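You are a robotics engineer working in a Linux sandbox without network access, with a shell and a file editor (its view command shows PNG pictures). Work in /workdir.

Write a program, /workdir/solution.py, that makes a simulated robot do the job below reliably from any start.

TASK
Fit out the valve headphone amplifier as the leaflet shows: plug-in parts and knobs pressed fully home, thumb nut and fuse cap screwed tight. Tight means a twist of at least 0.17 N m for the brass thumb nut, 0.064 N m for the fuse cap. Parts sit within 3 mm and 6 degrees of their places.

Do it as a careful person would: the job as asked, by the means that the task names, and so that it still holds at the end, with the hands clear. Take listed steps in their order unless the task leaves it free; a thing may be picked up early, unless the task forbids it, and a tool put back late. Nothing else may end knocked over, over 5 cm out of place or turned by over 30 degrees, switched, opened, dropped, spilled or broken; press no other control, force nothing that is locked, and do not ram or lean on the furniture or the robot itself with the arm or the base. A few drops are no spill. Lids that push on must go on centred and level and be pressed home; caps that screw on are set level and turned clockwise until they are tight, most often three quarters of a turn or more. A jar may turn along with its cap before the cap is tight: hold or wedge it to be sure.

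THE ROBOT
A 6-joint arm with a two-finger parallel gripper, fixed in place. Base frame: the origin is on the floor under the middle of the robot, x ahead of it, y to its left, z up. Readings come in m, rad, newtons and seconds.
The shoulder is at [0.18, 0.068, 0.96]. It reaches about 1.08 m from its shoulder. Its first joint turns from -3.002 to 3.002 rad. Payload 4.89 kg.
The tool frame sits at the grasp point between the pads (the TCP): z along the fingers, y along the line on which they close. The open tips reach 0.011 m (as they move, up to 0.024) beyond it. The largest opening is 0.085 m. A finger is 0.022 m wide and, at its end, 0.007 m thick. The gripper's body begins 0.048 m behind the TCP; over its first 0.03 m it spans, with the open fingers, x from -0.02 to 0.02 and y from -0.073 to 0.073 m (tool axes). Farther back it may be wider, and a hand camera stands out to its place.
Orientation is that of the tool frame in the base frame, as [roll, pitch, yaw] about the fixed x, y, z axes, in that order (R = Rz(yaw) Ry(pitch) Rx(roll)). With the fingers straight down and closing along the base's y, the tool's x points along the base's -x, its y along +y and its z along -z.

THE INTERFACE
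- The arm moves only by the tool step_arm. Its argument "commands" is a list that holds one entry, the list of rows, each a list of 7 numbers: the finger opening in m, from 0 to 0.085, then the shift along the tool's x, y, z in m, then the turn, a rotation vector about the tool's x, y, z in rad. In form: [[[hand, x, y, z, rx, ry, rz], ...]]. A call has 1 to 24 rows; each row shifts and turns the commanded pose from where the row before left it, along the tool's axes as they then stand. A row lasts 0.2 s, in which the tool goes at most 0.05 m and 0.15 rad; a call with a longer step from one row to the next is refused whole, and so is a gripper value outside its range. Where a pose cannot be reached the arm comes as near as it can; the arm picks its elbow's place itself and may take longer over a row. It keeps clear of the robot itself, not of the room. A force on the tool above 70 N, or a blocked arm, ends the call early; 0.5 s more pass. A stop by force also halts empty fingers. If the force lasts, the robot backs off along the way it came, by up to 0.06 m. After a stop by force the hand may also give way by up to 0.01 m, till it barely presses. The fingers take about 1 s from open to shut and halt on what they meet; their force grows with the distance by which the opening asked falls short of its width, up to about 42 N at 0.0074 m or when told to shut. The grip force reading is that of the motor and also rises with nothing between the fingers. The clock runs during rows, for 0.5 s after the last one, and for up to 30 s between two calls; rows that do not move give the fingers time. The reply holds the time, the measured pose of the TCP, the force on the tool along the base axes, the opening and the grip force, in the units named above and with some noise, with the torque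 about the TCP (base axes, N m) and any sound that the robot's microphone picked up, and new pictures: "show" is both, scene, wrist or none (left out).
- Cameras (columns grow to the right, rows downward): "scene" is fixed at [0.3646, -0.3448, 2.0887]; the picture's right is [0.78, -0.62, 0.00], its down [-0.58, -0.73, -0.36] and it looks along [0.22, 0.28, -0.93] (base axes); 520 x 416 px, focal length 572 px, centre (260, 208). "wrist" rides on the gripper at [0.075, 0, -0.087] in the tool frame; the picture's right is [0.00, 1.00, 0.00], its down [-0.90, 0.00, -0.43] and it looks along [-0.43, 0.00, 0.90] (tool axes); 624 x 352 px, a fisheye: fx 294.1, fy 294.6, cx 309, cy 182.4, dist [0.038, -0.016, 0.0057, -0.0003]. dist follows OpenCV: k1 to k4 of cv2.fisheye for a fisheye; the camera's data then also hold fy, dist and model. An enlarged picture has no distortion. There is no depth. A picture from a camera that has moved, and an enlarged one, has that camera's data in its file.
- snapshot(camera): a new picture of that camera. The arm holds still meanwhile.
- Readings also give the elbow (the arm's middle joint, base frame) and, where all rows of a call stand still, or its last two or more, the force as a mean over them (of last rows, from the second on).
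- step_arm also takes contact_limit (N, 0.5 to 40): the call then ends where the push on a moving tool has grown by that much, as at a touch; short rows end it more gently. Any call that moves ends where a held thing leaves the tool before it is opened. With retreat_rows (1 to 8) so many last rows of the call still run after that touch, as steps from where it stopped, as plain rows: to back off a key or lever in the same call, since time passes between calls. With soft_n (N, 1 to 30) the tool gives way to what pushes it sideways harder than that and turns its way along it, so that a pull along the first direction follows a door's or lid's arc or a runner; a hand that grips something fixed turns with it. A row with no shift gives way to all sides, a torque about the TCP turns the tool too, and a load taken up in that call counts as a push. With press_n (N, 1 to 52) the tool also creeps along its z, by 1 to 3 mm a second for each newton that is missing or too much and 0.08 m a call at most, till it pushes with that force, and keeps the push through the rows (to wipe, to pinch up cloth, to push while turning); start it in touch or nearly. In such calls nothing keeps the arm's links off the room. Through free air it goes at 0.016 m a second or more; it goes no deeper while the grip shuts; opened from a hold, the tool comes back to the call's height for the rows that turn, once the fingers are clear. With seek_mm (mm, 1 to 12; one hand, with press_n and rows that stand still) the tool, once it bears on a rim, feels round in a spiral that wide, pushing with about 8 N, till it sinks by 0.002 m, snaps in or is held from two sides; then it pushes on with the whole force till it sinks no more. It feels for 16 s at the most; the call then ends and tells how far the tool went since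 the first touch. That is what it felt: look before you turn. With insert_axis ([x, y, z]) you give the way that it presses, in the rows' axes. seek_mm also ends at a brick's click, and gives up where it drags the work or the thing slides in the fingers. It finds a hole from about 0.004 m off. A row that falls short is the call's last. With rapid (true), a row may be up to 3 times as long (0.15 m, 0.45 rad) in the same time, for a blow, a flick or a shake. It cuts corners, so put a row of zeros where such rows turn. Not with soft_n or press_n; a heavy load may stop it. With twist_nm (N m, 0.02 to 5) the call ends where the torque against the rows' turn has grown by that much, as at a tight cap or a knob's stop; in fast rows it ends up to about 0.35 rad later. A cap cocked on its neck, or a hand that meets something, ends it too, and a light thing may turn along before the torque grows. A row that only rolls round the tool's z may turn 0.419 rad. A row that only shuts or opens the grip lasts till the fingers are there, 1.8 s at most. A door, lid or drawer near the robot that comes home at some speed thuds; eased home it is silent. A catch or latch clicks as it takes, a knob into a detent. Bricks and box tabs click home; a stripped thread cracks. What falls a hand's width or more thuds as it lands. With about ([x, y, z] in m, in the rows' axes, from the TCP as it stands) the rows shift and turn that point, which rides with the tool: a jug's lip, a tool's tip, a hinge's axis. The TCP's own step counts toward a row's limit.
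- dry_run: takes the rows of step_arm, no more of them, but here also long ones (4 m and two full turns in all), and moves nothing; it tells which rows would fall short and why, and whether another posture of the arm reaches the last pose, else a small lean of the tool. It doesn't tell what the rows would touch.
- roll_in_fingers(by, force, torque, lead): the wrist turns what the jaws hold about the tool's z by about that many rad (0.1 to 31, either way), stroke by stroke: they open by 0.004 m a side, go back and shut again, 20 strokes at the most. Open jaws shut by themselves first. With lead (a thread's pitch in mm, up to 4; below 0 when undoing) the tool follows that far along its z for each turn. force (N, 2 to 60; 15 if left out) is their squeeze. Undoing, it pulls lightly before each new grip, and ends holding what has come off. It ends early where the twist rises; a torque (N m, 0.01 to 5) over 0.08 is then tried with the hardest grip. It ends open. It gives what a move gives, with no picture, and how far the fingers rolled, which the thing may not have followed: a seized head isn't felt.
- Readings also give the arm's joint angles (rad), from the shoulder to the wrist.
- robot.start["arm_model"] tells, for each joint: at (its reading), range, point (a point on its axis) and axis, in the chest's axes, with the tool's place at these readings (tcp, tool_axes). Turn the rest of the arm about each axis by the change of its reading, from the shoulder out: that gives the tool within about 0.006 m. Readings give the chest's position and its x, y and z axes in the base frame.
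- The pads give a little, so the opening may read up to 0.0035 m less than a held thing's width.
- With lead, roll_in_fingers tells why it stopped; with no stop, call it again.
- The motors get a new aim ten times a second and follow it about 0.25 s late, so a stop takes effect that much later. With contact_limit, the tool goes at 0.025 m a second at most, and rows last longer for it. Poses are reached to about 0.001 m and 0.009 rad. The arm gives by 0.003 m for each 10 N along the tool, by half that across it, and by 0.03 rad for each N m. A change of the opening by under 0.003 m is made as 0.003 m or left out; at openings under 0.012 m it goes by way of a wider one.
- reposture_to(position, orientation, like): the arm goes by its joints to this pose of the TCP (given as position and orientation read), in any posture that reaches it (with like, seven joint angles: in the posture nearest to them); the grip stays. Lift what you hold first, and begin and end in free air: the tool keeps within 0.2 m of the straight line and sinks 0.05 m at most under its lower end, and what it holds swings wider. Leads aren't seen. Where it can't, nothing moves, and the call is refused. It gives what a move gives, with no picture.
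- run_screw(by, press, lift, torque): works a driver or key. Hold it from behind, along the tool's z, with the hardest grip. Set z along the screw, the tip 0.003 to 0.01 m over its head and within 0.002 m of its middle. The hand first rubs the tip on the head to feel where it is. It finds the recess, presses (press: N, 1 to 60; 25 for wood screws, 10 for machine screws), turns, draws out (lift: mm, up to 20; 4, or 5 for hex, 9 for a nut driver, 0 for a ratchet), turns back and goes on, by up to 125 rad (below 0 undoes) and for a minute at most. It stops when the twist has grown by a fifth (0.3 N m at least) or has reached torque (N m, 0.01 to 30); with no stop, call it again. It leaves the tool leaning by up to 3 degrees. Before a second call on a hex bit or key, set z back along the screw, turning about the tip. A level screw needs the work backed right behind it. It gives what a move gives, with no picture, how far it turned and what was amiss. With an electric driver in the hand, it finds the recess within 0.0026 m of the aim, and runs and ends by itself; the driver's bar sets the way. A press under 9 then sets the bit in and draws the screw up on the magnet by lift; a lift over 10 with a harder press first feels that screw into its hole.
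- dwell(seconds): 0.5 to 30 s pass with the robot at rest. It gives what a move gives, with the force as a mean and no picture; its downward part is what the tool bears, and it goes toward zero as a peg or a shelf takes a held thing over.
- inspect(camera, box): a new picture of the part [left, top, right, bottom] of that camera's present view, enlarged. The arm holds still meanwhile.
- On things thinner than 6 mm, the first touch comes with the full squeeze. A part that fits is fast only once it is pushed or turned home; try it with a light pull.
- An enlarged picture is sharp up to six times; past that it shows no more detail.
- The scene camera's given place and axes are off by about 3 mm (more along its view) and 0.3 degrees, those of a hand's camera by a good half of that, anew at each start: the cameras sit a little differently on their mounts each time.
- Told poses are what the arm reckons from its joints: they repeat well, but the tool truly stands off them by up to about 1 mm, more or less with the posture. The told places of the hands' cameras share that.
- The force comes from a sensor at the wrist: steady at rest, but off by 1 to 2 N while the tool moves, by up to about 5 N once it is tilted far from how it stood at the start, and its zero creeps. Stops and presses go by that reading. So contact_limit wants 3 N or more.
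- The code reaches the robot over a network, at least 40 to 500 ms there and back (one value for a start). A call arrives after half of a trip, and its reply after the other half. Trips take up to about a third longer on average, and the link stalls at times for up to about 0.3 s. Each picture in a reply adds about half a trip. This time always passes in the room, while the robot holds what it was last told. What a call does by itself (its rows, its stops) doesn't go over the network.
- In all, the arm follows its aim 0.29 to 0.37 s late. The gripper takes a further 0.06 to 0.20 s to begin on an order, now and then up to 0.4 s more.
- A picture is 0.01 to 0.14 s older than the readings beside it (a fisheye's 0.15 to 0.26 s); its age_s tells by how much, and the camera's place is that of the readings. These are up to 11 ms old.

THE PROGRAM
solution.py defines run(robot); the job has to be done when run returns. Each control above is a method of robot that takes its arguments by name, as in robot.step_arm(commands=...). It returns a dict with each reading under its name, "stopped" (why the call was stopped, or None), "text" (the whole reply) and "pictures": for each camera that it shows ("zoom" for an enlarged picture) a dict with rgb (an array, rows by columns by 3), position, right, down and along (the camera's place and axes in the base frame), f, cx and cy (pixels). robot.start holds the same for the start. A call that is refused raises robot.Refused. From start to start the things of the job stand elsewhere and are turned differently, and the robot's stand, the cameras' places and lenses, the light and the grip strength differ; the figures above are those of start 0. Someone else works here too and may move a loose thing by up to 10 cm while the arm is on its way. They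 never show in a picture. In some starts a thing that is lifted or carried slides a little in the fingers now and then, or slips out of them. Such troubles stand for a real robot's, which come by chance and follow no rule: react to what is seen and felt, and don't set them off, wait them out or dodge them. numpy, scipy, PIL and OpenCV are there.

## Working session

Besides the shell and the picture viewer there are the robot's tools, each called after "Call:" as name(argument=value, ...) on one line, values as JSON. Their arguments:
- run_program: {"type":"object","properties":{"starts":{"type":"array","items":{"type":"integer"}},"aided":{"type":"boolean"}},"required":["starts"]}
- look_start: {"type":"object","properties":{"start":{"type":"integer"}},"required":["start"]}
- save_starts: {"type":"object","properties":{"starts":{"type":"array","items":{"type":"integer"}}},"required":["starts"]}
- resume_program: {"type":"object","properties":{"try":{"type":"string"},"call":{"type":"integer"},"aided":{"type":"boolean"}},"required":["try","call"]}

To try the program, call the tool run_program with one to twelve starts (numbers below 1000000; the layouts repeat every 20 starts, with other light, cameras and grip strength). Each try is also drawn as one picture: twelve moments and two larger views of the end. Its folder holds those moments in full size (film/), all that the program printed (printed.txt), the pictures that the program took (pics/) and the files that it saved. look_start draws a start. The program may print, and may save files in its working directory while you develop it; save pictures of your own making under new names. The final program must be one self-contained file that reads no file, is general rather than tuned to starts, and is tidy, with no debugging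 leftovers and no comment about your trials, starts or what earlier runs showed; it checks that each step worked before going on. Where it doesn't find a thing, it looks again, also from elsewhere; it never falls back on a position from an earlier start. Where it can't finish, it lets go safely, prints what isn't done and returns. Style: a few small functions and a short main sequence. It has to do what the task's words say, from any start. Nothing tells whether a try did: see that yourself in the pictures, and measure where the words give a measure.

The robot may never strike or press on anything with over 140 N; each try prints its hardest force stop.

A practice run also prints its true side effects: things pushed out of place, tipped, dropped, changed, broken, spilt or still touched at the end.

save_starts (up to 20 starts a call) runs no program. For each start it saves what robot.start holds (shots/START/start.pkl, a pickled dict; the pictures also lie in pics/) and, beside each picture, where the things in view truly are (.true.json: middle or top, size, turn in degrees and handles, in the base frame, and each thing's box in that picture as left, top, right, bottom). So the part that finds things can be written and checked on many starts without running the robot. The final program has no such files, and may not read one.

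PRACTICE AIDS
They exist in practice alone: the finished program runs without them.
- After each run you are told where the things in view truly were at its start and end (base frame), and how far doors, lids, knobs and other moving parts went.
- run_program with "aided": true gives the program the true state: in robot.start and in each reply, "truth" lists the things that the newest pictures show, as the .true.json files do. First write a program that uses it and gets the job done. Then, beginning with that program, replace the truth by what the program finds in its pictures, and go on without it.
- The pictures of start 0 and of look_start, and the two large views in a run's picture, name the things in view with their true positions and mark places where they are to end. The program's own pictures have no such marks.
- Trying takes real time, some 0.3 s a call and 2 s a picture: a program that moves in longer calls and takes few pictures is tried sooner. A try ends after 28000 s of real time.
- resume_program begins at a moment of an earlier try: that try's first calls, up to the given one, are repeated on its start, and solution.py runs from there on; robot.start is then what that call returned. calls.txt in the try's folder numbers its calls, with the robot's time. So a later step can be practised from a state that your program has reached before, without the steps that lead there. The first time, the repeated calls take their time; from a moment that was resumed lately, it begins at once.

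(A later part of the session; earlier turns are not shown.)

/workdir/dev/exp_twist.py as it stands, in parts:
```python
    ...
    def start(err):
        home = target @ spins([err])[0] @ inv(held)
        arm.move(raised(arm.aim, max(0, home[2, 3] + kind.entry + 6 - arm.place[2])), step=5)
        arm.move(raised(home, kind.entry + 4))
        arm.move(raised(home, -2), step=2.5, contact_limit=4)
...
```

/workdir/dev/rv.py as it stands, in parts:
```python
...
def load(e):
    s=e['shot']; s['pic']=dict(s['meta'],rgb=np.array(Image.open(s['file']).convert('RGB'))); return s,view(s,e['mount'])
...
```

Call:
resume_program(try="025_start216", call=51, aided=true)

```text
start 216: the program ran to its end; ended at 641 s after 349 calls; force stops 0; side effects: am nut is still touched; picture: runs/028_start216/film.png
truly, at the start (base frame, m): amplifier chassis middle [0.366, 0.672, 0.797], turned -49.0 degrees; valve screen middle [0.223, 0.967, 0.778], turned 131.0 degrees; valve screen middle [0.323, 0.506, 0.778], turned -175.0 degrees; transformer cover middle [0.084, 0.836, 0.766], turned -171.0 degrees; fuse middle [0.145, 0.767, 0.778], turned -45.0 degrees; large valve middle [0.269, 0.891, 0.815], turned -45.0 degrees; small valve middle [0.226, 0.849, 0.796], turned -45.0 degrees; capacitor middle [0.185, 0.808, 0.791], turned -45.0 degrees; control knob middle [0.097, 0.693, 0.749], turned -50.0 degrees; large valve middle [0.573, 0.587, 0.815], turned -45.0 degrees; small valve middle [0.53, 0.545, 0.796], turned -45.0 degrees; capacitor middle [0.489, 0.504, 0.791], turned -45.0 degrees; control knob middle [0.169, 0.598, 0.749], turned -31.0 degrees; brass thumb nut middle [0.262, 0.528, 0.747], turned -58.0 degrees; fuse cap middle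 [0.534, 0.451, 0.752], turned 82.0 degrees; jack adapter middle [0.449, 0.463, 0.77], turned -45.0 degrees
truly, at the end (base frame, m): amplifier chassis middle [0.366, 0.672, 0.797], turned -49.0 degrees; valve screen middle [0.223, 0.967, 0.778], turned 131.0 degrees; valve screen middle [0.323, 0.506, 0.778], turned -175.0 degrees; transformer cover middle [0.404, 0.703, 0.816], turned 131.0 degrees; large valve middle [0.269, 0.891, 0.815], turned -45.0 degrees; small valve middle [0.226, 0.849, 0.796], turned -45.0 degrees; capacitor middle [0.185, 0.808, 0.791], turned -45.0 degrees; control knob middle [0.097, 0.693, 0.749], turned -50.0 degrees; large valve middle [0.573, 0.587, 0.815], turned -45.0 degrees; small valve middle [0.53, 0.545, 0.796], turned -45.0 degrees; capacitor middle [0.489, 0.504, 0.791], turned -45.0 degrees; control knob middle [0.169, 0.598, 0.749], turned -31.0 degrees; brass thumb nut middle [0.404, 0.704, 0.85], turned -61.0 degrees; fuse cap middle [0.534, 0.451, 0.752], turned 82.0 degrees; jack adapter middle [0.449, 0.463, 0.77], turned -45.0 degrees; amplifier leaflet middle [0.526, 0.844, 0.873], turned -44.0 degrees
brass thumb nut zero -0.012 sd 0.004 ([-53.0], [-49.0])
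1:0.032 3:0.040 5:0.035 6:0.038 [[-54.0]] 8:0.032 10:-0.000 11:0.003 13:-0.008 [[-54.0]] 15:-0.032 17:0.006 18:0.036 20:0.040 [[-54.0]] 22:0.103 23:0.090 26:0.103 27:0.125 [[-56.0]] 29:0.107 30:0.108 32:0.086 34:0.107 [[-58.0]] 35:0.076 37:0.083 39:0.078 41:0.053 [[-58.0]] 43:0.048 44:0.062 46:0.063 48:0.086 [[-59.0]] 50:0.103 51:0.091 53:0.086 55:0.073 [[-60.0]] 56:0.121 58:0.057 60:0.055 61:0.037 [[-60.0]] 63:0.005 65:0.012 67:-0.018 69:0.023 [[-60.0]] 70:0.045 72:0.102 73:0.118 75:0.138 [[-61.0]] 77:0.148 ([-61.0], [-49.0])
```

Call:
resume_program(try="025_start214", call=85, aided=true)

```text
start 214: the program ran to its end; ended at 874 s after 349 calls; force stops 0; side effects: am fuse cap is still touched; picture: runs/029_start214/film.png
truly, at the start (base frame, m): amplifier chassis middle [0.427, -0.548, 0.797], turned -138.0 degrees; valve screen middle [0.381, -0.405, 0.778], turned 158.0 degrees; valve screen middle [0.596, -0.303, 0.778], turned 170.0 degrees; transformer cover middle [0.515, -0.21, 0.766], turned -157.0 degrees; large valve middle [0.643, -0.445, 0.815], turned -135.0 degrees; small valve middle [0.601, -0.403, 0.796], turned -135.0 degrees; capacitor middle [0.56, -0.362, 0.791], turned -135.0 degrees; control knob middle [0.313, -0.426, 0.749], turned 61.0 degrees; large valve middle [0.339, -0.75, 0.815], turned -135.0 degrees; small valve middle [0.297, -0.707, 0.796], turned -135.0 degrees; capacitor middle [0.256, -0.666, 0.791], turned -135.0 degrees; control knob middle [0.43, -0.259, 0.749], turned -56.0 degrees; brass thumb nut middle [0.144, -0.578, 0.747], turned 159.0 degrees; fuse cap middle [0.358, -0.842, 0.752], turned 64.0 degrees; jack adapter middle [0.216, -0.626, 0.77], turned -135.0 degrees
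truly, at the end (base frame, m): amplifier chassis middle [0.426, -0.548, 0.797], turned -138.0 degrees; valve screen middle [0.381, -0.405, 0.778], turned 158.0 degrees; valve screen middle [0.596, -0.303, 0.778], turned 170.0 degrees; transformer cover middle [0.459, -0.585, 0.816], turned -138.0 degrees; large valve middle [0.643, -0.445, 0.815], turned -135.0 degrees; small valve middle [0.601, -0.403, 0.796], turned -135.0 degrees; capacitor middle [0.56, -0.362, 0.791], turned -135.0 degrees; control knob middle [0.313, -0.426, 0.749], turned 61.0 degrees; large valve middle [0.339, -0.75, 0.815], turned -135.0 degrees; small valve middle [0.297, -0.707, 0.796], turned -135.0 degrees; capacitor middle [0.256, -0.666, 0.791], turned -135.0 degrees; control knob middle [0.43, -0.259, 0.749], turned -56.0 degrees; brass thumb nut middle [0.46, -0.585, 0.85], turned 159.0 degrees; fuse cap middle [0.417, -0.537, 0.816], turned 122.0 degrees; amplifier leaflet middle [0.68, -0.635, 0.873], turned -131.0 degrees; fir tree middle [0.17, -0.742, 0.772], turned -135.0 degrees
fuse cap zero 0.022 sd 0.004 ([130.0], [-138.0])
1:0.039 3:0.015 5:0.110 7:0.114 [[125.0]] 8:0.105 10:0.127 11:0.182 13:0.170 [[122.0]] 15:0.147 17:-0.052 19:-0.007 20:-0.052 [[122.0]] 22:0.045 24:-0.060 25:-0.027 27:0.047 [[122.0]] 28:0.239 30:0.183 32:0.185 34:0.197 [[122.0]] 36:-0.015 37:0.017 39:0.013 41:0.042 [[122.0]] 42:0.035 44:0.067 46:0.140 48:0.125 [[122.0]] 50:0.010 51:-0.007 53:0.003 55:0.064 [[122.0]] 56:0.067 58:0.162 60:0.070 61:0.074 [[122.0]] 63:0.120 65:0.197 67:0.075 68:0.087 [[122.0]] 70:0.155 72:0.039 73:0.074 75:0.045 [[122.0]] 77:0.069 ([122.0], [-138.0])
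```

```bash
cd /workdir; cat dev/final_a.py > solution.py; cat > dev/exp_tight.py <<'E'


def run(robot):
    cap = robot.start["position"][2] < 0.85
    name = "fuse cap" if cap else "brass thumb nut"
    def yaw():
        r = robot.snapshot(camera="wrist")
        return [(t["yaw"], t["centre"][2]) for t in r["truth"] if t["name"] == name], [t["yaw"] for t in r["truth"] if "chassis" in t["name"]]
    for T in ((0.045, 0.064, 0.082, 0.1, 0.1, 0.12, 0.14, 0.17, 0.2, 0.25, 0.3, 0.4, 0.6) if cap else (0.085, 0.12, 0.17, 0.22, 0.22, 0.26, 0.3, 0.35, 0.4, 0.5, 0.6, 0.8)):
        r = robot.roll_in_fingers(by=20, force=30, torque=T, lead=2.0 if cap else 1.0)
        print(T, "rolled", r["fingers rolled"], r["strokes"], (r["stopped"] or "")[:60], r.get("heard", ""), yaw())
E
cat dev/exp_tight.py >> solution.py
```

```text
(no output)
```

Call:
resume_program(try="025_start216", call=50, aided=true)

```text
start 216: the program ran to its end; ended at 666 s after 24 calls; force stops 0; side effects: none; picture: runs/030_start216/film.png
truly, at the start (base frame, m): amplifier chassis middle [0.366, 0.672, 0.797], turned -49.0 degrees; valve screen middle [0.223, 0.967, 0.778], turned 131.0 degrees; valve screen middle [0.323, 0.506, 0.778], turned -175.0 degrees; transformer cover middle [0.084, 0.836, 0.766], turned -171.0 degrees; fuse middle [0.145, 0.767, 0.778], turned -45.0 degrees; large valve middle [0.269, 0.891, 0.815], turned -45.0 degrees; small valve middle [0.226, 0.849, 0.796], turned -45.0 degrees; capacitor middle [0.185, 0.808, 0.791], turned -45.0 degrees; control knob middle [0.097, 0.693, 0.749], turned -50.0 degrees; large valve middle [0.573, 0.587, 0.815], turned -45.0 degrees; small valve middle [0.53, 0.545, 0.796], turned -45.0 degrees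; capacitor middle [0.489, 0.504, 0.791], turned -45.0 degrees; control knob middle [0.169, 0.598, 0.749], turned -31.0 degrees; brass thumb nut middle [0.262, 0.528, 0.747], turned -58.0 degrees; fuse cap middle [0.534, 0.451, 0.752], turned 82.0 degrees; jack adapter middle [0.449, 0.463, 0.77], turned -45.0 degrees
truly, at the end (base frame, m): amplifier chassis middle [0.366, 0.672, 0.797], turned -49.0 degrees; valve screen middle [0.223, 0.967, 0.778], turned 131.0 degrees; valve screen middle [0.323, 0.506, 0.778], turned -175.0 degrees; transformer cover middle [0.404, 0.704, 0.816], turned 131.0 degrees; large valve middle [0.269, 0.891, 0.815], turned -45.0 degrees; small valve middle [0.226, 0.849, 0.796], turned -45.0 degrees; capacitor middle [0.185, 0.808, 0.791], turned -45.0 degrees; control knob middle [0.097, 0.693, 0.749], turned -50.0 degrees; large valve middle [0.573, 0.587, 0.815], turned -45.0 degrees; small valve middle [0.53, 0.545, 0.796], turned -45.0 degrees; capacitor middle [0.489, 0.504, 0.791], turned -45.0 degrees; control knob middle [0.169, 0.598, 0.749], turned -31.0 degrees; brass thumb nut middle [0.404, 0.704, 0.85], turned -139.0 degrees; fuse cap middle [0.534, 0.451, 0.752], turned 82.0 degrees; jack adapter middle [0.449, 0.463, 0.77], turned -45.0 degrees; amplifier leaflet middle [0.526, 0.844, 0.873], turned -44.0 degrees
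0.085 rolled 3.526 4 the twist at the wrist rose to the torque asked for  ([(-34.0, 0.85)], [-49.0])
0.12 rolled 0.017 2 the twist at the wrist rose to the torque asked for  ([(-40.0, 0.85)], [-49.0])
0.17 rolled 0.0 2 the twist at the wrist rose to the torque asked for  ([(-43.0, 0.85)], [-49.0])
0.22 rolled 0.0 2 the twist at the wrist rose to the torque asked for  ([(-49.0, 0.85)], [-49.0])
0.22 rolled 0.0 2 the twist at the wrist rose to the torque asked for  ([(-51.0, 0.85)], [-49.0])
0.26 rolled 0.0 2 the twist at the wrist rose to the torque asked for  ([(-51.0, 0.85)], [-49.0])
0.3 rolled 2.042 5 the twist at the wrist rose to the torque asked for  ([(-50.0, 0.85)], [-49.0])
0.35 rolled 11.798 8   ([(-60.0, 0.85)], [-49.0])
0.4 rolled 6.807 4 it turns too hard, or the strokes slip, at about 0.33 N m  ([(-132.0, 0.85)], [-49.0])
0.5 rolled 5.306 4 it turns too hard, or the strokes slip, at about 0.36 N m  ([(-133.0, 0.85)], [-49.0])
0.6 rolled 16.406 6   ([(-140.0, 0.85)], [-49.0])
0.8 rolled 7.295 7 it turns too hard, or the strokes slip, at about 0.34 N m  ([(-139.0, 0.85)], [-49.0])
```

Call:
resume_program(try="025_start214", call=84, aided=true)

```text
start 214: the program ran to its end; ended at 673 s after 26 calls; force stops 0; side effects: none; picture: runs/031_start214/film.png
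truly, at the start (base frame, m): amplifier chassis middle [0.427, -0.548, 0.797], turned -138.0 degrees; valve screen middle [0.381, -0.405, 0.778], turned 158.0 degrees; valve screen middle [0.596, -0.303, 0.778], turned 170.0 degrees; transformer cover middle [0.515, -0.21, 0.766], turned -157.0 degrees; large valve middle [0.643, -0.445, 0.815], turned -135.0 degrees; small valve middle [0.601, -0.403, 0.796], turned -135.0 degrees; capacitor middle [0.56, -0.362, 0.791], turned -135.0 degrees; control knob middle [0.313, -0.426, 0.749], turned 61.0 degrees; large valve middle [0.339, -0.75, 0.815], turned -135.0 degrees; small valve middle [0.297, -0.707, 0.796], turned -135.0 degrees; capacitor middle [0.256, -0.666, 0.791], turned -135.0 degrees; control knob middle [0.43, -0.259, 0.749], turned -56.0 degrees; brass thumb nut middle [0.144, -0.578, 0.747], turned 159.0 degrees; fuse cap middle [0.358, -0.842, 0.752], turned 64.0 degrees; jack adapter middle [0.216, -0.626, 0.77], turned -135.0 degrees
truly, at the end (base frame, m): amplifier chassis middle [0.426, -0.548, 0.797], turned -138.0 degrees; valve screen middle [0.381, -0.405, 0.778], turned 158.0 degrees; valve screen middle [0.596, -0.303, 0.778], turned 170.0 degrees; transformer cover middle [0.459, -0.585, 0.816], turned -138.0 degrees; large valve middle [0.643, -0.445, 0.815], turned -135.0 degrees; small valve middle [0.601, -0.403, 0.796], turned -135.0 degrees; capacitor middle [0.56, -0.362, 0.791], turned -135.0 degrees; control knob middle [0.313, -0.426, 0.749], turned 61.0 degrees; large valve middle [0.339, -0.75, 0.815], turned -135.0 degrees; small valve middle [0.297, -0.707, 0.796], turned -135.0 degrees; capacitor middle [0.256, -0.666, 0.791], turned -135.0 degrees; control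 knob middle [0.43, -0.259, 0.749], turned -56.0 degrees; brass thumb nut middle [0.46, -0.585, 0.85], turned 159.0 degrees; fuse cap middle [0.417, -0.537, 0.816], turned 122.0 degrees; jack adapter middle [0.216, -0.626, 0.77], turned -135.0 degrees; amplifier leaflet middle [0.68, -0.635, 0.873], turned -131.0 degrees
0.045 rolled 12.409 7 the twist at the wrist rose to the torque asked for  ([(136.0, 0.816)], [-138.0])
0.064 rolled 0.14 2 the twist at the wrist rose to the torque asked for  ([(127.0, 0.816)], [-138.0])
0.082 rolled 0.017 2 the twist at the wrist rose to the torque asked for  ([(125.0, 0.816)], [-138.0])
0.1 rolled 0.0 2 the twist at the wrist rose to the torque asked for  ([(125.0, 0.816)], [-138.0])
0.1 rolled 0.0 2 the twist at the wrist rose to the torque asked for  ([(125.0, 0.816)], [-138.0])
0.12 rolled 0.0 2 the twist at the wrist rose to the torque asked for  ([(125.0, 0.816)], [-138.0])
0.14 rolled 0.105 2 the twist at the wrist rose to the torque asked for  ([(125.0, 0.816)], [-138.0])
0.17 rolled 0.0 2 the twist at the wrist rose to the torque asked for  ([(125.0, 0.816)], [-138.0])
0.2 rolled 0.105 2 the twist at the wrist rose to the torque asked for  ([(125.0, 0.816)], [-138.0])
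0.25 rolled 0.105 2 the twist at the wrist rose to the torque asked for  ([(125.0, 0.816)], [-138.0])
0.3 rolled 0.087 2 the twist at the wrist rose to the torque asked for  ([(126.0, 0.816)], [-138.0])
0.4 rolled 13.963 5   ([(122.0, 0.816)], [-138.0])
0.6 rolled 3.77 4 it turns too hard, or the strokes slip, at about 0.40 N m  ([(122.0, 0.816)], [-138.0])
```

```bash
cd /workdir; cat dev/final_a.py > solution.py; cat > dev/exp_tight.py <<'E'


def run(robot):
    cap = robot.start["position"][2] < 0.85
    name = "fuse cap" if cap else "brass thumb nut"
    def yaw():
        r = robot.snapshot(camera="wrist")
        return [t["yaw"] for t in r["truth"] if t["name"] == name]
    out = [name, yaw()]
    for T in ((0.1, 0.1, 0.14, 0.14, 0.2, 0.2) if cap else (0.22, 0.22, 0.26, 0.26, 0.26, 0.3)):
        r = robot.roll_in_fingers(by=2, force=30, torque=T, lead=2.0 if cap else 1.0)
        out += ["| T", T, "rolled", r["fingers rolled"], "ok" if "asked for" in (r["stopped"] or "") else r["stopped"], r.get("heard", ""), yaw()]
    print(*out)
E
cat dev/exp_tight.py >> solution.py; grep roll runs/022_start174/calls.txt runs/023_start166/calls.txt runs/022_start176/calls.txt | awk '{print $1}' | tr '\n' ' '; cd dev; python3 - <<'E'
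import pickle,glob
print([(f[17:20],max(r.get('grip_force',0) for n,kw,r in pickle.load(open(f,'rb')) if n!='note')) for f in sorted(glob.glob('../runs/02[23]_*/log.pkl'))])
E
```

```text
runs/022_start174/calls.txt:50 runs/022_start174/calls.txt:51 runs/022_start174/calls.txt:52 runs/022_start174/calls.txt:85 runs/023_start166/calls.txt:49 runs/023_start166/calls.txt:50 runs/023_start166/calls.txt:51 runs/023_start166/calls.txt:103 runs/022_start176/calls.txt:49 runs/022_start176/calls.txt:50 runs/022_start176/calls.txt:51 runs/022_start176/calls.txt:84 [('170', 38.6), ('171', 33.6), ('172', 40.8), ('173', 38.6), ('174', 33.4), ('175', 44.5), ('176', 37.5), ('177', 40.7), ('178', 38.6), ('179', 32.8), ('143', 36.4), ('160', 36.5), ('161', 29.4), ('162', 29.9), ('163', 45.4), ('164', 37.4), ('165', 35.5), ('166', 30.5), ('167', 31.8), ('168', 29.7), ('169', 31.4), ('45/', 32.6)]
```

Call:
resume_program(try="022_start174", call=52, aided=true)

```text
start 174: the program ran to its end; ended at 380 s after 13 calls; force stops 0; side effects: none; picture: runs/032_start174/film.png
truly, at the start (base frame, m): amplifier chassis middle [0.427, -0.548, 0.797], turned -138.0 degrees; valve screen middle [0.381, -0.405, 0.778], turned 158.0 degrees; valve screen middle [0.596, -0.303, 0.778], turned 170.0 degrees; transformer cover middle [0.515, -0.21, 0.766], turned -157.0 degrees; large valve middle [0.643, -0.445, 0.815], turned -135.0 degrees; small valve middle [0.601, -0.403, 0.796], turned -135.0 degrees; capacitor middle [0.56, -0.362, 0.791], turned -135.0 degrees; control knob middle [0.313, -0.426, 0.749], turned 61.0 degrees; large valve middle [0.339, -0.75, 0.815], turned -135.0 degrees; small valve middle [0.297, -0.707, 0.796], turned -135.0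 degrees; capacitor middle [0.256, -0.666, 0.791], turned -135.0 degrees; control knob middle [0.43, -0.259, 0.749], turned -56.0 degrees; brass thumb nut middle [0.144, -0.578, 0.747], turned 159.0 degrees; fuse cap middle [0.358, -0.842, 0.752], turned 64.0 degrees; jack adapter middle [0.216, -0.626, 0.77], turned -135.0 degrees
truly, at the end (base frame, m): amplifier chassis middle [0.427, -0.548, 0.797], turned -138.0 degrees; valve screen middle [0.381, -0.405, 0.778], turned 158.0 degrees; valve screen middle [0.596, -0.303, 0.778], turned 170.0 degrees; transformer cover middle [0.46, -0.585, 0.816], turned -138.0 degrees; large valve middle [0.643, -0.445, 0.815], turned -135.0 degrees; small valve middle [0.601, -0.403, 0.796], turned -135.0 degrees; capacitor middle [0.56, -0.362, 0.791], turned -135.0 degrees; control knob middle [0.313, -0.426, 0.749], turned 61.0 degrees; large valve middle [0.339, -0.75, 0.815], turned -135.0 degrees; small valve middle [0.297, -0.707, 0.796], turned -135.0 degrees; capacitor middle [0.256, -0.666, 0.791], turned -135.0 degrees; control knob middle [0.43, -0.259, 0.749], turned -56.0 degrees; brass thumb nut middle [0.46, -0.585, 0.85], turned 164.0 degrees; fuse cap middle [0.358, -0.842, 0.752], turned 64.0 degrees; jack adapter middle [0.216, -0.626, 0.77], turned -135.0 degrees; amplifier leaflet middle [0.68, -0.635, 0.873], turned -131.0 degrees
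brass thumb nut [176.0] | T 0.22 rolled 0.0 ok  [169.0] | T 0.22 rolled 0.0 ok  [167.0] | T 0.26 rolled 0.349 ok  [165.0] | T 0.26 rolled 0.0 ok  [164.0] | T 0.26 rolled 0.0 ok  [164.0] | T 0.3 rolled 0.0 ok  [164.0]
```

Call:
resume_program(try="022_start174", call=85, aided=true)

```text
start 174: the program ran to its end; ended at 504 s after 13 calls; force stops 0; side effects: none; picture: runs/033_start174/film.png
truly, at the start (base frame, m): amplifier chassis middle [0.427, -0.548, 0.797], turned -138.0 degrees; valve screen middle [0.381, -0.405, 0.778], turned 158.0 degrees; valve screen middle [0.596, -0.303, 0.778], turned 170.0 degrees; transformer cover middle [0.515, -0.21, 0.766], turned -157.0 degrees; large valve middle [0.643, -0.445, 0.815], turned -135.0 degrees; small valve middle [0.601, -0.403, 0.796], turned -135.0 degrees; capacitor middle [0.56, -0.362, 0.791], turned -135.0 degrees; control knob middle [0.313, -0.426, 0.749], turned 61.0 degrees; large valve middle [0.339, -0.75, 0.815], turned -135.0 degrees; small valve middle [0.297, -0.707, 0.796], turned -135.0 degrees; capacitor middle [0.256, -0.666, 0.791], turned -135.0 degrees; control knob middle [0.43, -0.259, 0.749], turned -56.0 degrees; brass thumb nut middle [0.144, -0.578, 0.747], turned 159.0 degrees; fuse cap middle [0.358, -0.842, 0.752], turned 64.0 degrees; jack adapter middle [0.216, -0.626, 0.77], turned -135.0 degrees
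truly, at the end (base frame, m): amplifier chassis middle [0.427, -0.548, 0.797], turned -138.0 degrees; valve screen middle [0.381, -0.405, 0.778], turned 158.0 degrees; valve screen middle [0.596, -0.303, 0.778], turned 170.0 degrees; transformer cover middle [0.46, -0.585, 0.816], turned -138.0 degrees; large valve middle [0.643, -0.445, 0.815], turned -135.0 degrees; small valve middle [0.601, -0.403, 0.796], turned -135.0 degrees; capacitor middle [0.56, -0.362, 0.791], turned -135.0 degrees; control knob middle [0.313, -0.426, 0.749], turned 61.0 degrees; large valve middle [0.339, -0.75, 0.815], turned -135.0 degrees; small valve middle [0.297, -0.707, 0.796], turned -135.0 degrees; capacitor middle [0.256, -0.666, 0.791], turned -135.0 degrees; control knob middle [0.43, -0.259, 0.749], turned -56.0 degrees; brass thumb nut middle [0.46, -0.585, 0.85], turned 176.0 degrees; fuse cap middle [0.417, -0.537, 0.816], turned 140.0 degrees; jack adapter middle [0.216, -0.626, 0.77], turned -135.0 degrees; amplifier leaflet middle [0.68, -0.635, 0.873], turned -131.0 degrees
fuse cap [143.0] | T 0.1 rolled 0.017 ok  [140.0] | T 0.1 rolled 0.0 ok  [141.0] | T 0.14 rolled 0.087 ok  [140.0] | T 0.14 rolled 0.087 ok  [139.0] | T 0.2 rolled 0.087 ok  [141.0] | T 0.2 rolled 0.087 ok  [140.0]
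```

Call:
resume_program(try="023_start166", call=51, aided=true)

```text
start 166: the program ran to its end; ended at 355 s after 13 calls; force stops 0; side effects: none; picture: runs/034_start166/film.png
truly, at the start (base frame, m): amplifier chassis middle [0.764, -0.103, 0.797], turned -90.0 degrees; valve screen middle [0.897, 0.202, 0.778], turned 118.0 degrees; valve screen middle [0.83, 0.09, 0.778], turned -9.0 degrees; transformer cover middle [0.602, -0.061, 0.766], turned 90.0 degrees; large valve middle [0.82, 0.14, 0.815], turned -90.0 degrees; small valve middle [0.76, 0.14, 0.796], turned -90.0 degrees; capacitor middle [0.702, 0.14, 0.791], turned -90.0 degrees; control knob middle [0.749, -0.381, 0.749], turned -16.0 degrees; large valve middle [0.82, -0.29, 0.815], turned -90.0 degrees; small valve middle [0.76, -0.29, 0.796], turned -90.0 degrees; capacitor middle [0.702, -0.29, 0.791], turned -90.0 degrees; control knob middle [0.547, -0.282, 0.749], turned 72.0 degrees; brass thumb nut middle [0.553, 0.072, 0.747], turned 1.0 degrees; fuse cap middle [0.842, -0.403, 0.752], turned -8.0 degrees; jack adapter middle [0.645, -0.29, 0.77], turned -90.0 degrees; peg tier middle [0.59, 0.355, 0.756], turned -90.0 degrees
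truly, at the end (base frame, m): amplifier chassis middle [0.764, -0.103, 0.797], turned -90.0 degrees; valve screen middle [0.897, 0.202, 0.778], turned 118.0 degrees; valve screen middle [0.83, 0.09, 0.778], turned -9.0 degrees; transformer cover middle [0.815, -0.103, 0.816], turned 90.0 degrees; fuse middle [0.645, 0.14, 0.778], turned -90.0 degrees; large valve middle [0.82, 0.14, 0.815], turned -90.0 degrees; small valve middle [0.76, 0.14, 0.796], turned -90.0 degrees; capacitor middle [0.702, 0.14, 0.791], turned -90.0 degrees; control knob middle [0.749, -0.381, 0.749], turned -16.0 degrees; large valve middle [0.82, -0.29, 0.815], turned -90.0 degrees; small valve middle [0.76, -0.29, 0.796], turned -90.0 degrees; capacitor middle [0.702, -0.29, 0.791], turned -90.0 degrees; control knob middle [0.547, -0.282, 0.749], turned 72.0 degrees; brass thumb nut middle [0.814, -0.103, 0.85], turned -7.0 degrees; fuse cap middle [0.842, -0.403, 0.752], turned -8.0 degrees; jack adapter middle [0.645, -0.29, 0.77], turned -90.0 degrees
brass thumb nut [-4.0] | T 0.22 rolled 0.017 ok  [-4.0] | T 0.22 rolled 0.017 ok  [-4.0] | T 0.26 rolled 0.297 ok  [-4.0] | T 0.26 rolled 0.017 ok  [-5.0] | T 0.26 rolled 0.017 ok  [-5.0] | T 0.3 rolled 2.007 None  [-7.0]
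```

Call:
resume_program(try="022_start176", call=84, aided=true)

```text
start 176: the program ran to its end; ended at 500 s after 13 calls; force stops 0; side effects: none; picture: runs/035_start176/film.png
truly, at the start (base frame, m): amplifier chassis middle [0.366, 0.672, 0.797], turned -49.0 degrees; valve screen middle [0.224, 0.967, 0.778], turned 131.0 degrees; valve screen middle [0.323, 0.506, 0.778], turned -175.0 degrees; transformer cover middle [0.084, 0.836, 0.766], turned -171.0 degrees; large valve middle [0.269, 0.891, 0.815], turned -45.0 degrees; small valve middle [0.226, 0.849, 0.796], turned -45.0 degrees; capacitor middle [0.185, 0.808, 0.791], turned -45.0 degrees; control knob middle [0.097, 0.693, 0.749], turned -50.0 degrees; large valve middle [0.573, 0.587, 0.815], turned -45.0 degrees; small valve middle [0.53, 0.544, 0.796], turned -45.0 degrees; capacitor middle [0.489, 0.503, 0.791], turned -45.0 degrees; control knob middle [0.17, 0.598, 0.749], turned -31.0 degrees; brass thumb nut middle [0.262, 0.528, 0.747], turned -58.0 degrees; fuse cap middle [0.534, 0.451, 0.752], turned 82.0 degrees; jack adapter middle [0.449, 0.463, 0.77], turned -45.0 degrees; peg tier middle [-0.046, 0.88, 0.756], turned -45.0 degrees
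truly, at the end (base frame, m): amplifier chassis middle [0.366, 0.672, 0.797], turned -49.0 degrees; valve screen middle [0.224, 0.967, 0.778], turned 131.0 degrees; valve screen middle [0.323, 0.506, 0.778], turned -175.0 degrees; transformer cover middle [0.404, 0.705, 0.816], turned 131.0 degrees; large valve middle [0.269, 0.891, 0.815], turned -45.0 degrees; small valve middle [0.226, 0.849, 0.796], turned -45.0 degrees; capacitor middle [0.185, 0.808, 0.791], turned -45.0 degrees; control knob middle [0.097, 0.693, 0.749], turned -50.0 degrees; large valve middle [0.573, 0.587, 0.815], turned -45.0 degrees; capacitor middle [0.489, 0.503, 0.791], turned -45.0 degrees; control knob middle [0.17, 0.598, 0.749], turned -31.0 degrees; brass thumb nut middle [0.404, 0.704, 0.85], turned -52.0 degrees; fuse cap middle [0.356, 0.663, 0.816], turned -175.0 degrees; jack adapter middle [0.449, 0.463, 0.77], turned -45.0 degrees; amplifier leaflet middle [0.526, 0.844, 0.873], turned -44.0 degrees; fir tree middle [0.516, 0.368, 0.772], turned -45.0 degrees
fuse cap [-169.0] | T 0.1 rolled 0.017 ok  [-174.0] | T 0.1 rolled 0.017 ok  [-175.0] | T 0.14 rolled 0.105 ok  [-172.0] | T 0.14 rolled 0.017 ok  [-175.0] | T 0.2 rolled 0.105 ok  [-175.0] | T 0.2 rolled 0.105 ok  [-175.0]
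```

```bash
cd /workdir; ls; ls dev src; cat dev/final.sh; cat dev/mk.sh; cat src/g_work.py
```

```text
dev
mont.py
pics
runs
shots
solution.py
src
start0
dev:
ba.py
base.py
bench.py
build.sh
col.py
e1.py
e2.py
e3.py
e4.py
e5.py
e6.py
e7.py
exp_state.txt
exp_tight.py
exp_twist.py
fin.py
final.sh
final_a.py
gen.py
inj_cover.py
inj_drop.py
inj_twist.py
lay.py
layouts.pkl
logger.py
logs.py
meas.py
mem.py
mk.sh
prof.py
rv.py
side.py
sm.py
snap.py
src_v1
src_v2
src_v3
src_v4
src_v5
t1.py
t10.py
t11.py
t12.py
t13.py
t14.py
t15.py
t16.py
t17.py
t18.py
t19.py
t2.py
t20.py
t21.py
t22.py
t23.py
t24.py
t25.py
t26.py
t27.py
t28.py
t29.py
t3.py
t30.py
t31.py
t32.py
t33.py
t34.py
t35.py
t36.py
t37.py
t38.py
t39.py
t4.py
t40.py
t5.py
t6.py
t7.py
t8.py
t9.py
yaw.py

src:
a_geometry.py
b_vision.py
c_arm.py
d_things.py
e_bench.py
f_plan.py
g_work.py
#!/bin/bash
cd /workdir; cat src/[a-z]_*.py | grep -v '# DEV$' > solution.py; python3 -c "import ast;ast.parse(open('solution.py').read())"; wc -l solution.py; awk 'length>120{print FILENAME": "FNR": "length}' solution.py; grep -n 'LOG\|DEV' solution.py
#!/bin/bash
cd /workdir; dev/build.sh; cat src/[a-z]_*.py dev/logger.py "$@" > solution.py; python3 -c "import ast;ast.parse(open('solution.py').read())"; wc -l solution.py


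# ---------------------------------------------------------------- handling

ATTEMPTS = 8
FIRM = 30       # N, enough to bed a part that has snapped in
MATCH = 0.55    # the share of its outline that a picture has to show of a part


def travel(bench, goal, load=None):
    """Takes the tool up, across and down to the goal, just high enough to clear everything."""
    arm, bodies = bench.arm, bench.obstacles()
    points = gripper(max(arm.hand, arm.opening)).cloud(10)
    points = np.vstack([points, load.cloud(8)]) if load else points
    for height in np.arange(TABLE + 110, TABLE + 300, 15):
        start, end = (raised(pose, max(0, height - pose[2, 3])) for pose in (arm.aim, goal))
        if all(gaps(pose, points, near(bodies, pose[:3, 3], 300)).min() > 14 for pose in path(start, end, 20)):
            break
    LOG.note("travel", height=height)  # DEV
    if not arm.move(start, end, goal, step=25 if load else 45):
        raise Trouble(arm.reply["stopped"])


def holding(arm, kind):
    return arm.hand == 0 and abs(arm.opening - kind.grip) < 2.5


def check_hold(arm, kind):
    if not holding(arm, kind):
        raise Trouble("it is not in the fingers")


def between_fingers(arm, part):
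    """The gripped part in the tool's frame. The fingers centre it."""
    held = part.at(inv(arm.tool) @ part.pose)
    return held.at(frame((0, -held.middle[1], 0)) @ held.pose)


def let_go(arm, kind):
    arm.grip(kind.grip + SLACK)
    arm.move(raised(arm.aim, kind.depth + 35), step=20)


def close_up(arm, part):
    return arm.picture(put(part.pose, part.top / 2 * UP), part.top / 2 + 35)


def pick(bench, part, grasp):
    """Measures the part from close by, grips and lifts it. Gives the part as held, in the tool's frame."""
    arm, kind = bench.arm, part.kind
    arm.hand = kind.grip + SLACK
    travel(bench, raised(part.pose @ grasp, kind.depth + 35))
    bench.loose.remove(part)
    view, others = close_up(arm, part), bench.things()
    seen = view.search(part, 4, others)[1]
    seen = fit([view], seen, (20, 20, 0, 0, 0, 0.3 * (part.lying or not part.round)), frame(seen.middle), others)
    LOG.note("pick", name=kind.name, score=view.agreement(seen, others), was=part.pose, seen=seen.pose, mount=arm.mount)  # DEV
    if view.agreement(seen, others) < MATCH:
        raise Trouble("it is not where it was")
    part.pose = seen.pose
    LOG.note("fitted", pose=part.pose)  # DEV
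    arm.move(raised(part.pose @ grasp, kind.depth + 8))
    if not arm.move(part.pose @ grasp, contact_limit=6):
        raise Trouble("the fingers met something")
    arm.grip(0)
    check_hold(arm, kind)
    held = between_fingers(arm, part)
    if not arm.move(raised(arm.aim, kind.entry + 15 if kind.slot else 20), step=10, contact_limit=15):
        raise Trouble(arm.reply["stopped"])
    return held


def in_hand(arm, held):
    """Looks how far the part has slid between the fingers. A slanting hand also sees how it leans."""
    check_hold(arm, held.kind)
    part, tries = held.at(arm.tool @ held.pose), []
    view = arm.picture(put(part.pose, (part.top / 2 - 5) * UP), part.top / 2 + 30)
    plumb = frame(arm.place) @ pointing_down(heading(arm.tool[:3, 1]) - np.pi / 2)
    for basis, slide in product((plumb, arm.tool), range(-9, held.kind.depth, 3)):
        way = basis[:3, 2]
        seen = fit([view], part.at(frame(slide * way) @ part.pose), (0, 1, 5, 0, 0, 0), basis, spans=(2, 1, 0.6))
        tries.append((view.agreement(seen), way * (way @ (seen.place - part.place))))
    score, slid = max(tries, key=lambda entry: entry[0] - 0.01 * norm(entry[1]))
    seen = part.at(frame(slid) @ part.pose)
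    if tilt_of(arm.tool) > 0.5:
        seen = fit([view], seen, (3, 1, 5, 0, 0.1, 0), plumb, spans=(3, 2, 1, 0.6))
        score = view.agreement(seen)
    LOG.note("hand", name=held.kind.name, score=view.agreement(part), after=score, held=held.pose, seen=inv(arm.tool) @ seen.pose)  # DEV
    if score < MATCH:
        raise Trouble("it sits askew in the fingers")
    return between_fingers(arm, seen)


def set_down(bench, held, target):
    """Lowers the held part till it rests, and lets go of it."""
    arm, tool = bench.arm, target @ inv(held.pose)
    travel(bench, raised(tool, held.kind.entry + 15 if held.kind.slot else 20), held)
    arm.move(raised(tool, -9), step=2.5, contact_limit=4)
    arm.press(1, 3)
    let_go(arm, held.kind)
    arm.rise()


def recheck_chassis(bench, point, load):
    """Measures the chassis again from close by. Gives the change of its pose."""
    view, others = bench.arm.picture(point, 100), [load, *bench.things(but=bench.chassis)]
    seen = fit([view], bench.chassis, (3, 3, 0, 0, 0, 0.01), frame(point), others)
    LOG.note("chassis", score=view.agreement(seen, others), was=bench.chassis.pose, seen=seen.pose, point=point)  # DEV
    if view.agreement(seen, others) < 0.5:
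        raise Trouble("the chassis is not where it was")
    return bench.move_chassis(seen.pose)


def standing_proud(arm, held, target):
    """How far the held part stands above its place."""
    return (arm.tool @ held.pose - target)[2, 3]


def twiddle(bench, held, target, step, idle):
    """Turns the pressed part bit by bit, the way that its socket twists it. True once its pins are at their holes."""
    arm, hand = bench.arm, gripper(held.kind.grip + SLACK).cloud(10)
    for _ in range(32):
        LOG.note("twiddle", gap=standing_proud(arm, held, target), twist=arm.twist - idle, step=step)  # DEV
        if (arm.twist - idle) * np.sign(step) < -0.05:
            step *= -0.6
        if standing_proud(arm, held, target) < held.kind.sunk or abs(step) < 0.007:
            return True
        change = target @ frame(turn=step * UP) @ inv(target)
        if awkwardness(change @ arm.aim, hand, bench.things()) > COLLISION:
            break
        arm.press(12, 4, change)
    return False


def push_in(bench, held, target, way_round, **feeling):
    """Lowers the held part and pushes it into its place. False if it does not find the way in."""
    arm, kind, home = bench.arm, held.kind, target @ inv(held.pose)
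    arm.move(*[raised(home, kind.entry + 4)] * 3)
    arm.heard, idle = "", arm.twist
    arm.move(raised(home, -2), step=2.5, contact_limit=4)
    LOG.note("touch", gap=standing_proud(arm, held, target))  # DEV
    if kind.snap or standing_proud(arm, held, target) > kind.sunk:
        arm.press(12 if kind.snap else 8, 10, **feeling)
        LOG.note("touch", gap=standing_proud(arm, held, target) + 100 * len(feeling))  # DEV
    check_hold(arm, kind)
    if standing_proud(arm, held, target) < kind.sunk or kind.keyed and twiddle(bench, held, target, way_round, idle):
        for force in range(21, kind.snap + 1, 9):
            arm.press(min(force, FIRM) if "snap" in arm.heard else force, 6)
    found = "snap" in arm.heard or standing_proud(arm, held, target) < (4 if kind.snap else kind.sunk)
    arm.press(2, 5)
    LOG.note("seat", name=kind.name, off=arm.place - home[:3, 3], heard=arm.heard)  # DEV
    return found


def seat(bench, held, target):
    """Gets the held part into its place, measuring both anew for each try. Gives the part as seated."""
    arm = bench.arm
    for feeling, way_round in product(({}, {"seek_mm": 4}), (0.026, -0.026)):
        arm.move(raised(target @ inv(held.pose), held.kind.entry + 20))
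        held = in_hand(arm, held)
        target = recheck_chassis(bench, target[:3, 3], held.at(arm.tool @ held.pose)) @ target
        if push_in(bench, held, target, way_round, **feeling):
            return held.at(target)
        arm.move(raised(arm.aim, held.kind.entry + 20 - standing_proud(arm, held, target)), step=8)
    raise Trouble("it does not go in")


def thumb(arm, part):
    """Presses on the part's top with the shut finger tips."""
    top = arm.aim.copy()
    tips = put(top, [(x, 0, finger_reach(0)) for x in (0, -11, 11)])
    lowest = tips[:, 2].min()
    top[:3, 3] += put(part.pose, part.top * UP) - (*tips[tips[:, 2] < lowest + 6].mean(0)[:2], lowest)
    arm.grip(0)
    arm.move(raised(top, part.kind.entry + 3))
    if arm.move(raised(top, -6), step=2.5, contact_limit=4):
        raise Trouble("it is not in its place")
    arm.press(36, 15)
    proud = arm.place[2] - top[2, 3]
    arm.press(2, 5)
    LOG.note("thumb", off=arm.place - top[:3, 3], heard=arm.heard)  # DEV
    arm.move(raised(top, 35), step=20)
    arm.grip(part.kind.grip + SLACK)
    if proud > 1.5 and "snap" not in arm.heard:
        raise Trouble("it does not go home")


def tighten(arm, kind):
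    """Screws the held part down till the wrist feels its torque."""
    pitch, torque = kind.thread
    for _ in range(4):
        arm.read(arm.call("roll_in_fingers", by=31, force=30, torque=torque, lead=pitch))
        if "torque asked for" in (arm.reply["stopped"] or ""):
            return
    raise Trouble("it does not tighten")


def confirm(bench, part):
    """Looks whether the part sits in its place."""
    view, others = close_up(bench.arm, part), bench.things()
    seen = fit([view], part, (1, 0, 5, 0, 0, 0), frame(part.place, heading(bench.arm.tool[:3, 1]) * UP), others)
    LOG.note("done", name=part.kind.name, score=view.agreement(part, others), after=view.agreement(seen, others), pose=part.pose, dz=seen.place[2] - part.place[2])  # DEV
    if view.agreement(seen, others) < MATCH:
        raise Trouble("it does not sit in its place")
    bench.fitted.append(part)


def install(bench, held, target):
    """Carries the held part to its place, makes it fast there and checks the result."""
    arm, kind = bench.arm, held.kind
    travel(bench, raised(target @ inv(held.pose), kind.entry + 20), held)
    part = seat(bench, held, target)
    if kind.thread:
        tighten(arm, kind)
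    let_go(arm, kind)
    if kind.snap and "snap" not in arm.heard:
        thumb(arm, part)
    confirm(bench, part)


def advance(bench, kind):
    """Fits a part of this kind, or puts it down so that it can be fitted next time."""
    move, final = next_move(bench, kind)
    LOG.note("plan", name=kind.name, cost=move.cost, grasp=move.grasp, target=move.target, final=final)  # DEV
    held = pick(bench, move.part, move.grasp)
    try:
        (install if final else set_down)(bench, held, move.target)
    except Trouble:
        if holding(bench.arm, kind):
            set_down(bench, held, move.part.pose)
            bench.loose.append(move.part)
        raise
    if not final:
        bench.loose.append(bench.examine([held.at(move.target)])[1])


def recover(bench, kind, swing):
    """Lets go of what is still held, once it rests, takes the hand up and looks at everything afresh."""
    arm, standing = bench.arm, [part for part in bench.loose if part.upright]
    if holding(arm, kind):
        arm.move(raised(arm.aim, TABLE - arm.place[2]), step=2.5, contact_limit=4)
    arm.grip(kind.grip + SLACK)
    arm.rise()
    arm.hand = WIDE_OPEN
    bench.take_stock(bench.look_round(swing), lambda sought: ([part for part in standing if part.kind is sought], 5))


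def fit_all(bench, kind):
    """Fills every place for this kind of part, looking round again after each step that did not work."""
    for attempt in range(ATTEMPTS):
        try:
            advance(bench, kind)
        except Trouble as trouble:
            print(f"{kind.name}: {trouble}")
            LOG.note("trouble", name=kind.name, what=str(trouble))  # DEV
            recover(bench, kind, (0, 0.6, -0.6)[attempt % 3])
        if not bench.homes(kind):
            return
    raise Trouble(f"the {kind.name} cannot be fitted")


def run(robot):
    arm, to_do = Arm(robot), list(LEAFLET)
    try:
        bench = Bench(arm)
        while to_do:
            fit_all(bench, to_do[0])
            to_do.pop(0)
    except Trouble as trouble:
        print(f"Stopped, as {trouble}. Not done: {', '.join(kind.name for kind in to_do)}.")
    arm.rise()
```

```bash
cd /workdir; cat src/d_things.py; cat dev/exp_tight.py
```

```text
# ---------------------------------------------------------------- the things

DECK, RACK_TOP, RACK_SIDES = 50.0, 34.0, (215, -215)


def both(solid):
    """A solid and its mirror image across the middle of the chassis."""
    return [solid, solid._replace(centre=np.multiply(solid.centre, (-1, 1, 1)))]


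def pins(radius, length, spots):
    return [can(radius, -length, 0, "any", x, y) for x, y in spots]


def square(half):
    return list(product((-half, half), repeat=2))


CASE = [box(128, 90, 0, DECK, "cream"), *both(box(5.7, 89.5, 0, DECK, "brown", 133.7))]
CHASSIS = [*CASE, *both(can(17.9, DECK, 64.6, "cream", 100, 55)), *both(can(13.4, DECK, 64.6, "cream", 108, -8)),
           *both(can(13.4, DECK, 64.6, "black", 52, -2)), *both(can(2.9, 53, 66.3, "steel", 62, -62)),
           can(6.8, DECK, 71.8, "black", 0, -14), can(8.6, DECK, 83, "steel", 0, -64),
           box(24.6, 24.6, DECK, 80, "black", 0, 50), box(15.8, 20.5, 80, 93, "brass", 0, 50),
           can(2.8, 93, 113.2, "steel", 0, 50)]
RACK = [box(113, 22, 0, RACK_TOP, "wood")]
RACKS = [box(113, 22, 0, RACK_TOP, "wood", y=side) for side in RACK_SIDES]
SHEET = [box(148.5, 210, -0.1, 0.1, "any", 148.5)]
STAND = [box(155, 215, -300, 6, None, 148.5)]
# the table, and the neighbours' places on either side with their leaflets
SURROUNDINGS = [box(600, 900, -50, 0), box(500, 200, 0, 190, y=-580), box(500, 200, 0, 190, y=595),
                box(100, 200, 0, 270, x=270, y=-580), box(100, 200, 0, 270, x=270, y=565)]
ANY_WAY = 24


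class Kind(NamedTuple):
    name: str
    solids: list
    places: list                        # where it belongs on the chassis
    grip: float                         # its width between the fingers
    depth: float                        # how far the finger tips go below its top
    entry: float                        # how far above its place it first meets the chassis
    sunk: float                         # below this height it has found the way in
    snap: int = 0                       # the most push, in N, that the grip gives it if it has to snap home
    thread: tuple = None                # pitch and torque, if it screws on
    slot: tuple = None                  # where it stands in its rack, if it comes in one
    turns: int = ANY_WAY                # how many ways round it fits
    faces: range = range(0, 360, 15)    # the directions, in degrees, from which it can be gripped

    @property
    def keyed(self):
        return self.snap and self.turns < ANY_WAY


# the parts, in the order of the leaflet's steps
LEAFLET = [
    Kind("transformer cover", [box(28, 28, 0, 52.5, "green"), disc(3.5, 52.5, "black"), box(26, 26, -0.1, 0.1, "any")],
         [(0, 50, DECK)], grip=56, depth=35, entry=45, sunk=4, turns=4, faces=range(0, 360, 90)),
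    Kind("thumb nut", [can(12.2, 5, 14, "brass"), can(7, 0, 5, "brass"), disc(3.5, 14, "brass"), disc(3.5, 0, "any")],
         [(0, 50, 103)], grip=25, depth=11, entry=11, sunk=8.5, thread=(1.0, 0.22)),
    Kind("fuse", [can(2.9, 0, 32, "steel")],
         [(0, -14, 51)], grip=6.3, depth=8, entry=21, sunk=5, slot=(-92, 0, 22)),
    Kind("fuse cap", [can(11, 0, 23.7, "red"), disc(7.5, 0, "any")],
         [(0, -14, 64)], grip=22, depth=14, entry=19, sunk=7, thread=(2.0, 0.1)),
    Kind("capacitor", [can(12.4, 0, 45.4, "blue"), disc(9.5, 46.5, "white"), *pins(1.2, 12, [(-6, 0), (6, 0)])],
         [(-52, -2, 65), (52, -2, 65)], grip=25, depth=22, entry=12, sunk=8.5, snap=30,
         slot=(-35, 0, RACK_TOP), turns=2),
    Kind("small valve",
         [can(11.4, 0, 14.5, "black"), can(10.4, 14.5, 46), ball(10.4, 46.3, "steel"), *pins(1, 11, square(4.2))],
         [(-108, -8, 65), (108, -8, 65)], grip=21, depth=26, entry=11, sunk=7.2, snap=30,
         slot=(23, 0, RACK_TOP), turns=4, faces=range(15, 360, 30)),
    Kind("valve screen", [can(15.4, 0, 75.8, "copper"), disc(7, 75.8, "black"), disc(14, 0, "any")],
         [(-108, -8, DECK), (108, -8, DECK)], grip=31.4, depth=30, entry=72, sunk=5),
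    Kind("large valve",
         [can(16.3, 0, 25, "brown"), can(15.5, 25, 80), ball(15.5, 80, "steel"), *pins(1.4, 13, square(5.8))],
         [(-100, 55, 65), (100, 55, 65)], grip=31, depth=34, entry=13, sunk=8.5, snap=30,
         slot=(83, 0, RACK_TOP), turns=4, faces=range(15, 360, 30)),
    Kind("knob", [can(12.8, 0, 18.2, "black"), disc(9, 18.2, "white"), disc(3.2, 0, "any")],
         [(-62, -62, 54), (62, -62, 54)], grip=26, depth=14, entry=13, sunk=6, snap=12),
    Kind("jack adapter",
         [can(5.9, 0, 22.3, "vivid"), disc(5.9, 22.3, "any"), disc(1.7, 22.4, "any"), can(3.2, -30, 0, "vivid")],
         [(0, -64, 82)], grip=12, depth=16, entry=31, sunk=20, snap=39, slot=(-92, 0, RACK_TOP)),
]


def upside_down(part):
    return frame(part.top * UP, (np.pi, 0, 0))


def on_its_side(part):
    return frame(part.half[0, 0] * UP, (0, np.pi / 2, 0)) @ frame(-part.centre[0])


def ways_to_rest(part, spot, step):
    """The part in each pose in which it could rest on the spot, turned in steps of so many degrees."""
    turns = [0] if part.round else range(0, 90, step)
    return [*part.at(raised(spot, -part.bottom)).turned(turns), *part.at(spot @ upside_down(part)).turned(turns),
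            *part.at(spot @ on_its_side(part)).turned(range(0, 360, step))]


def run(robot):
    cap = robot.start["position"][2] < 0.85
    name = "fuse cap" if cap else "brass thumb nut"
    def yaw():
        r = robot.snapshot(camera="wrist")
        return [t["yaw"] for t in r["truth"] if t["name"] == name]
    out = [name, yaw()]
    for T in ((0.1, 0.1, 0.14, 0.14, 0.2, 0.2) if cap else (0.22, 0.22, 0.26, 0.26, 0.26, 0.3)):
        r = robot.roll_in_fingers(by=2, force=30, torque=T, lead=2.0 if cap else 1.0)
        out += ["| T", T, "rolled", r["fingers rolled"], "ok" if "asked for" in (r["stopped"] or "") else r["stopped"], r.get("heard", ""), yaw()]
    print(*out)
```

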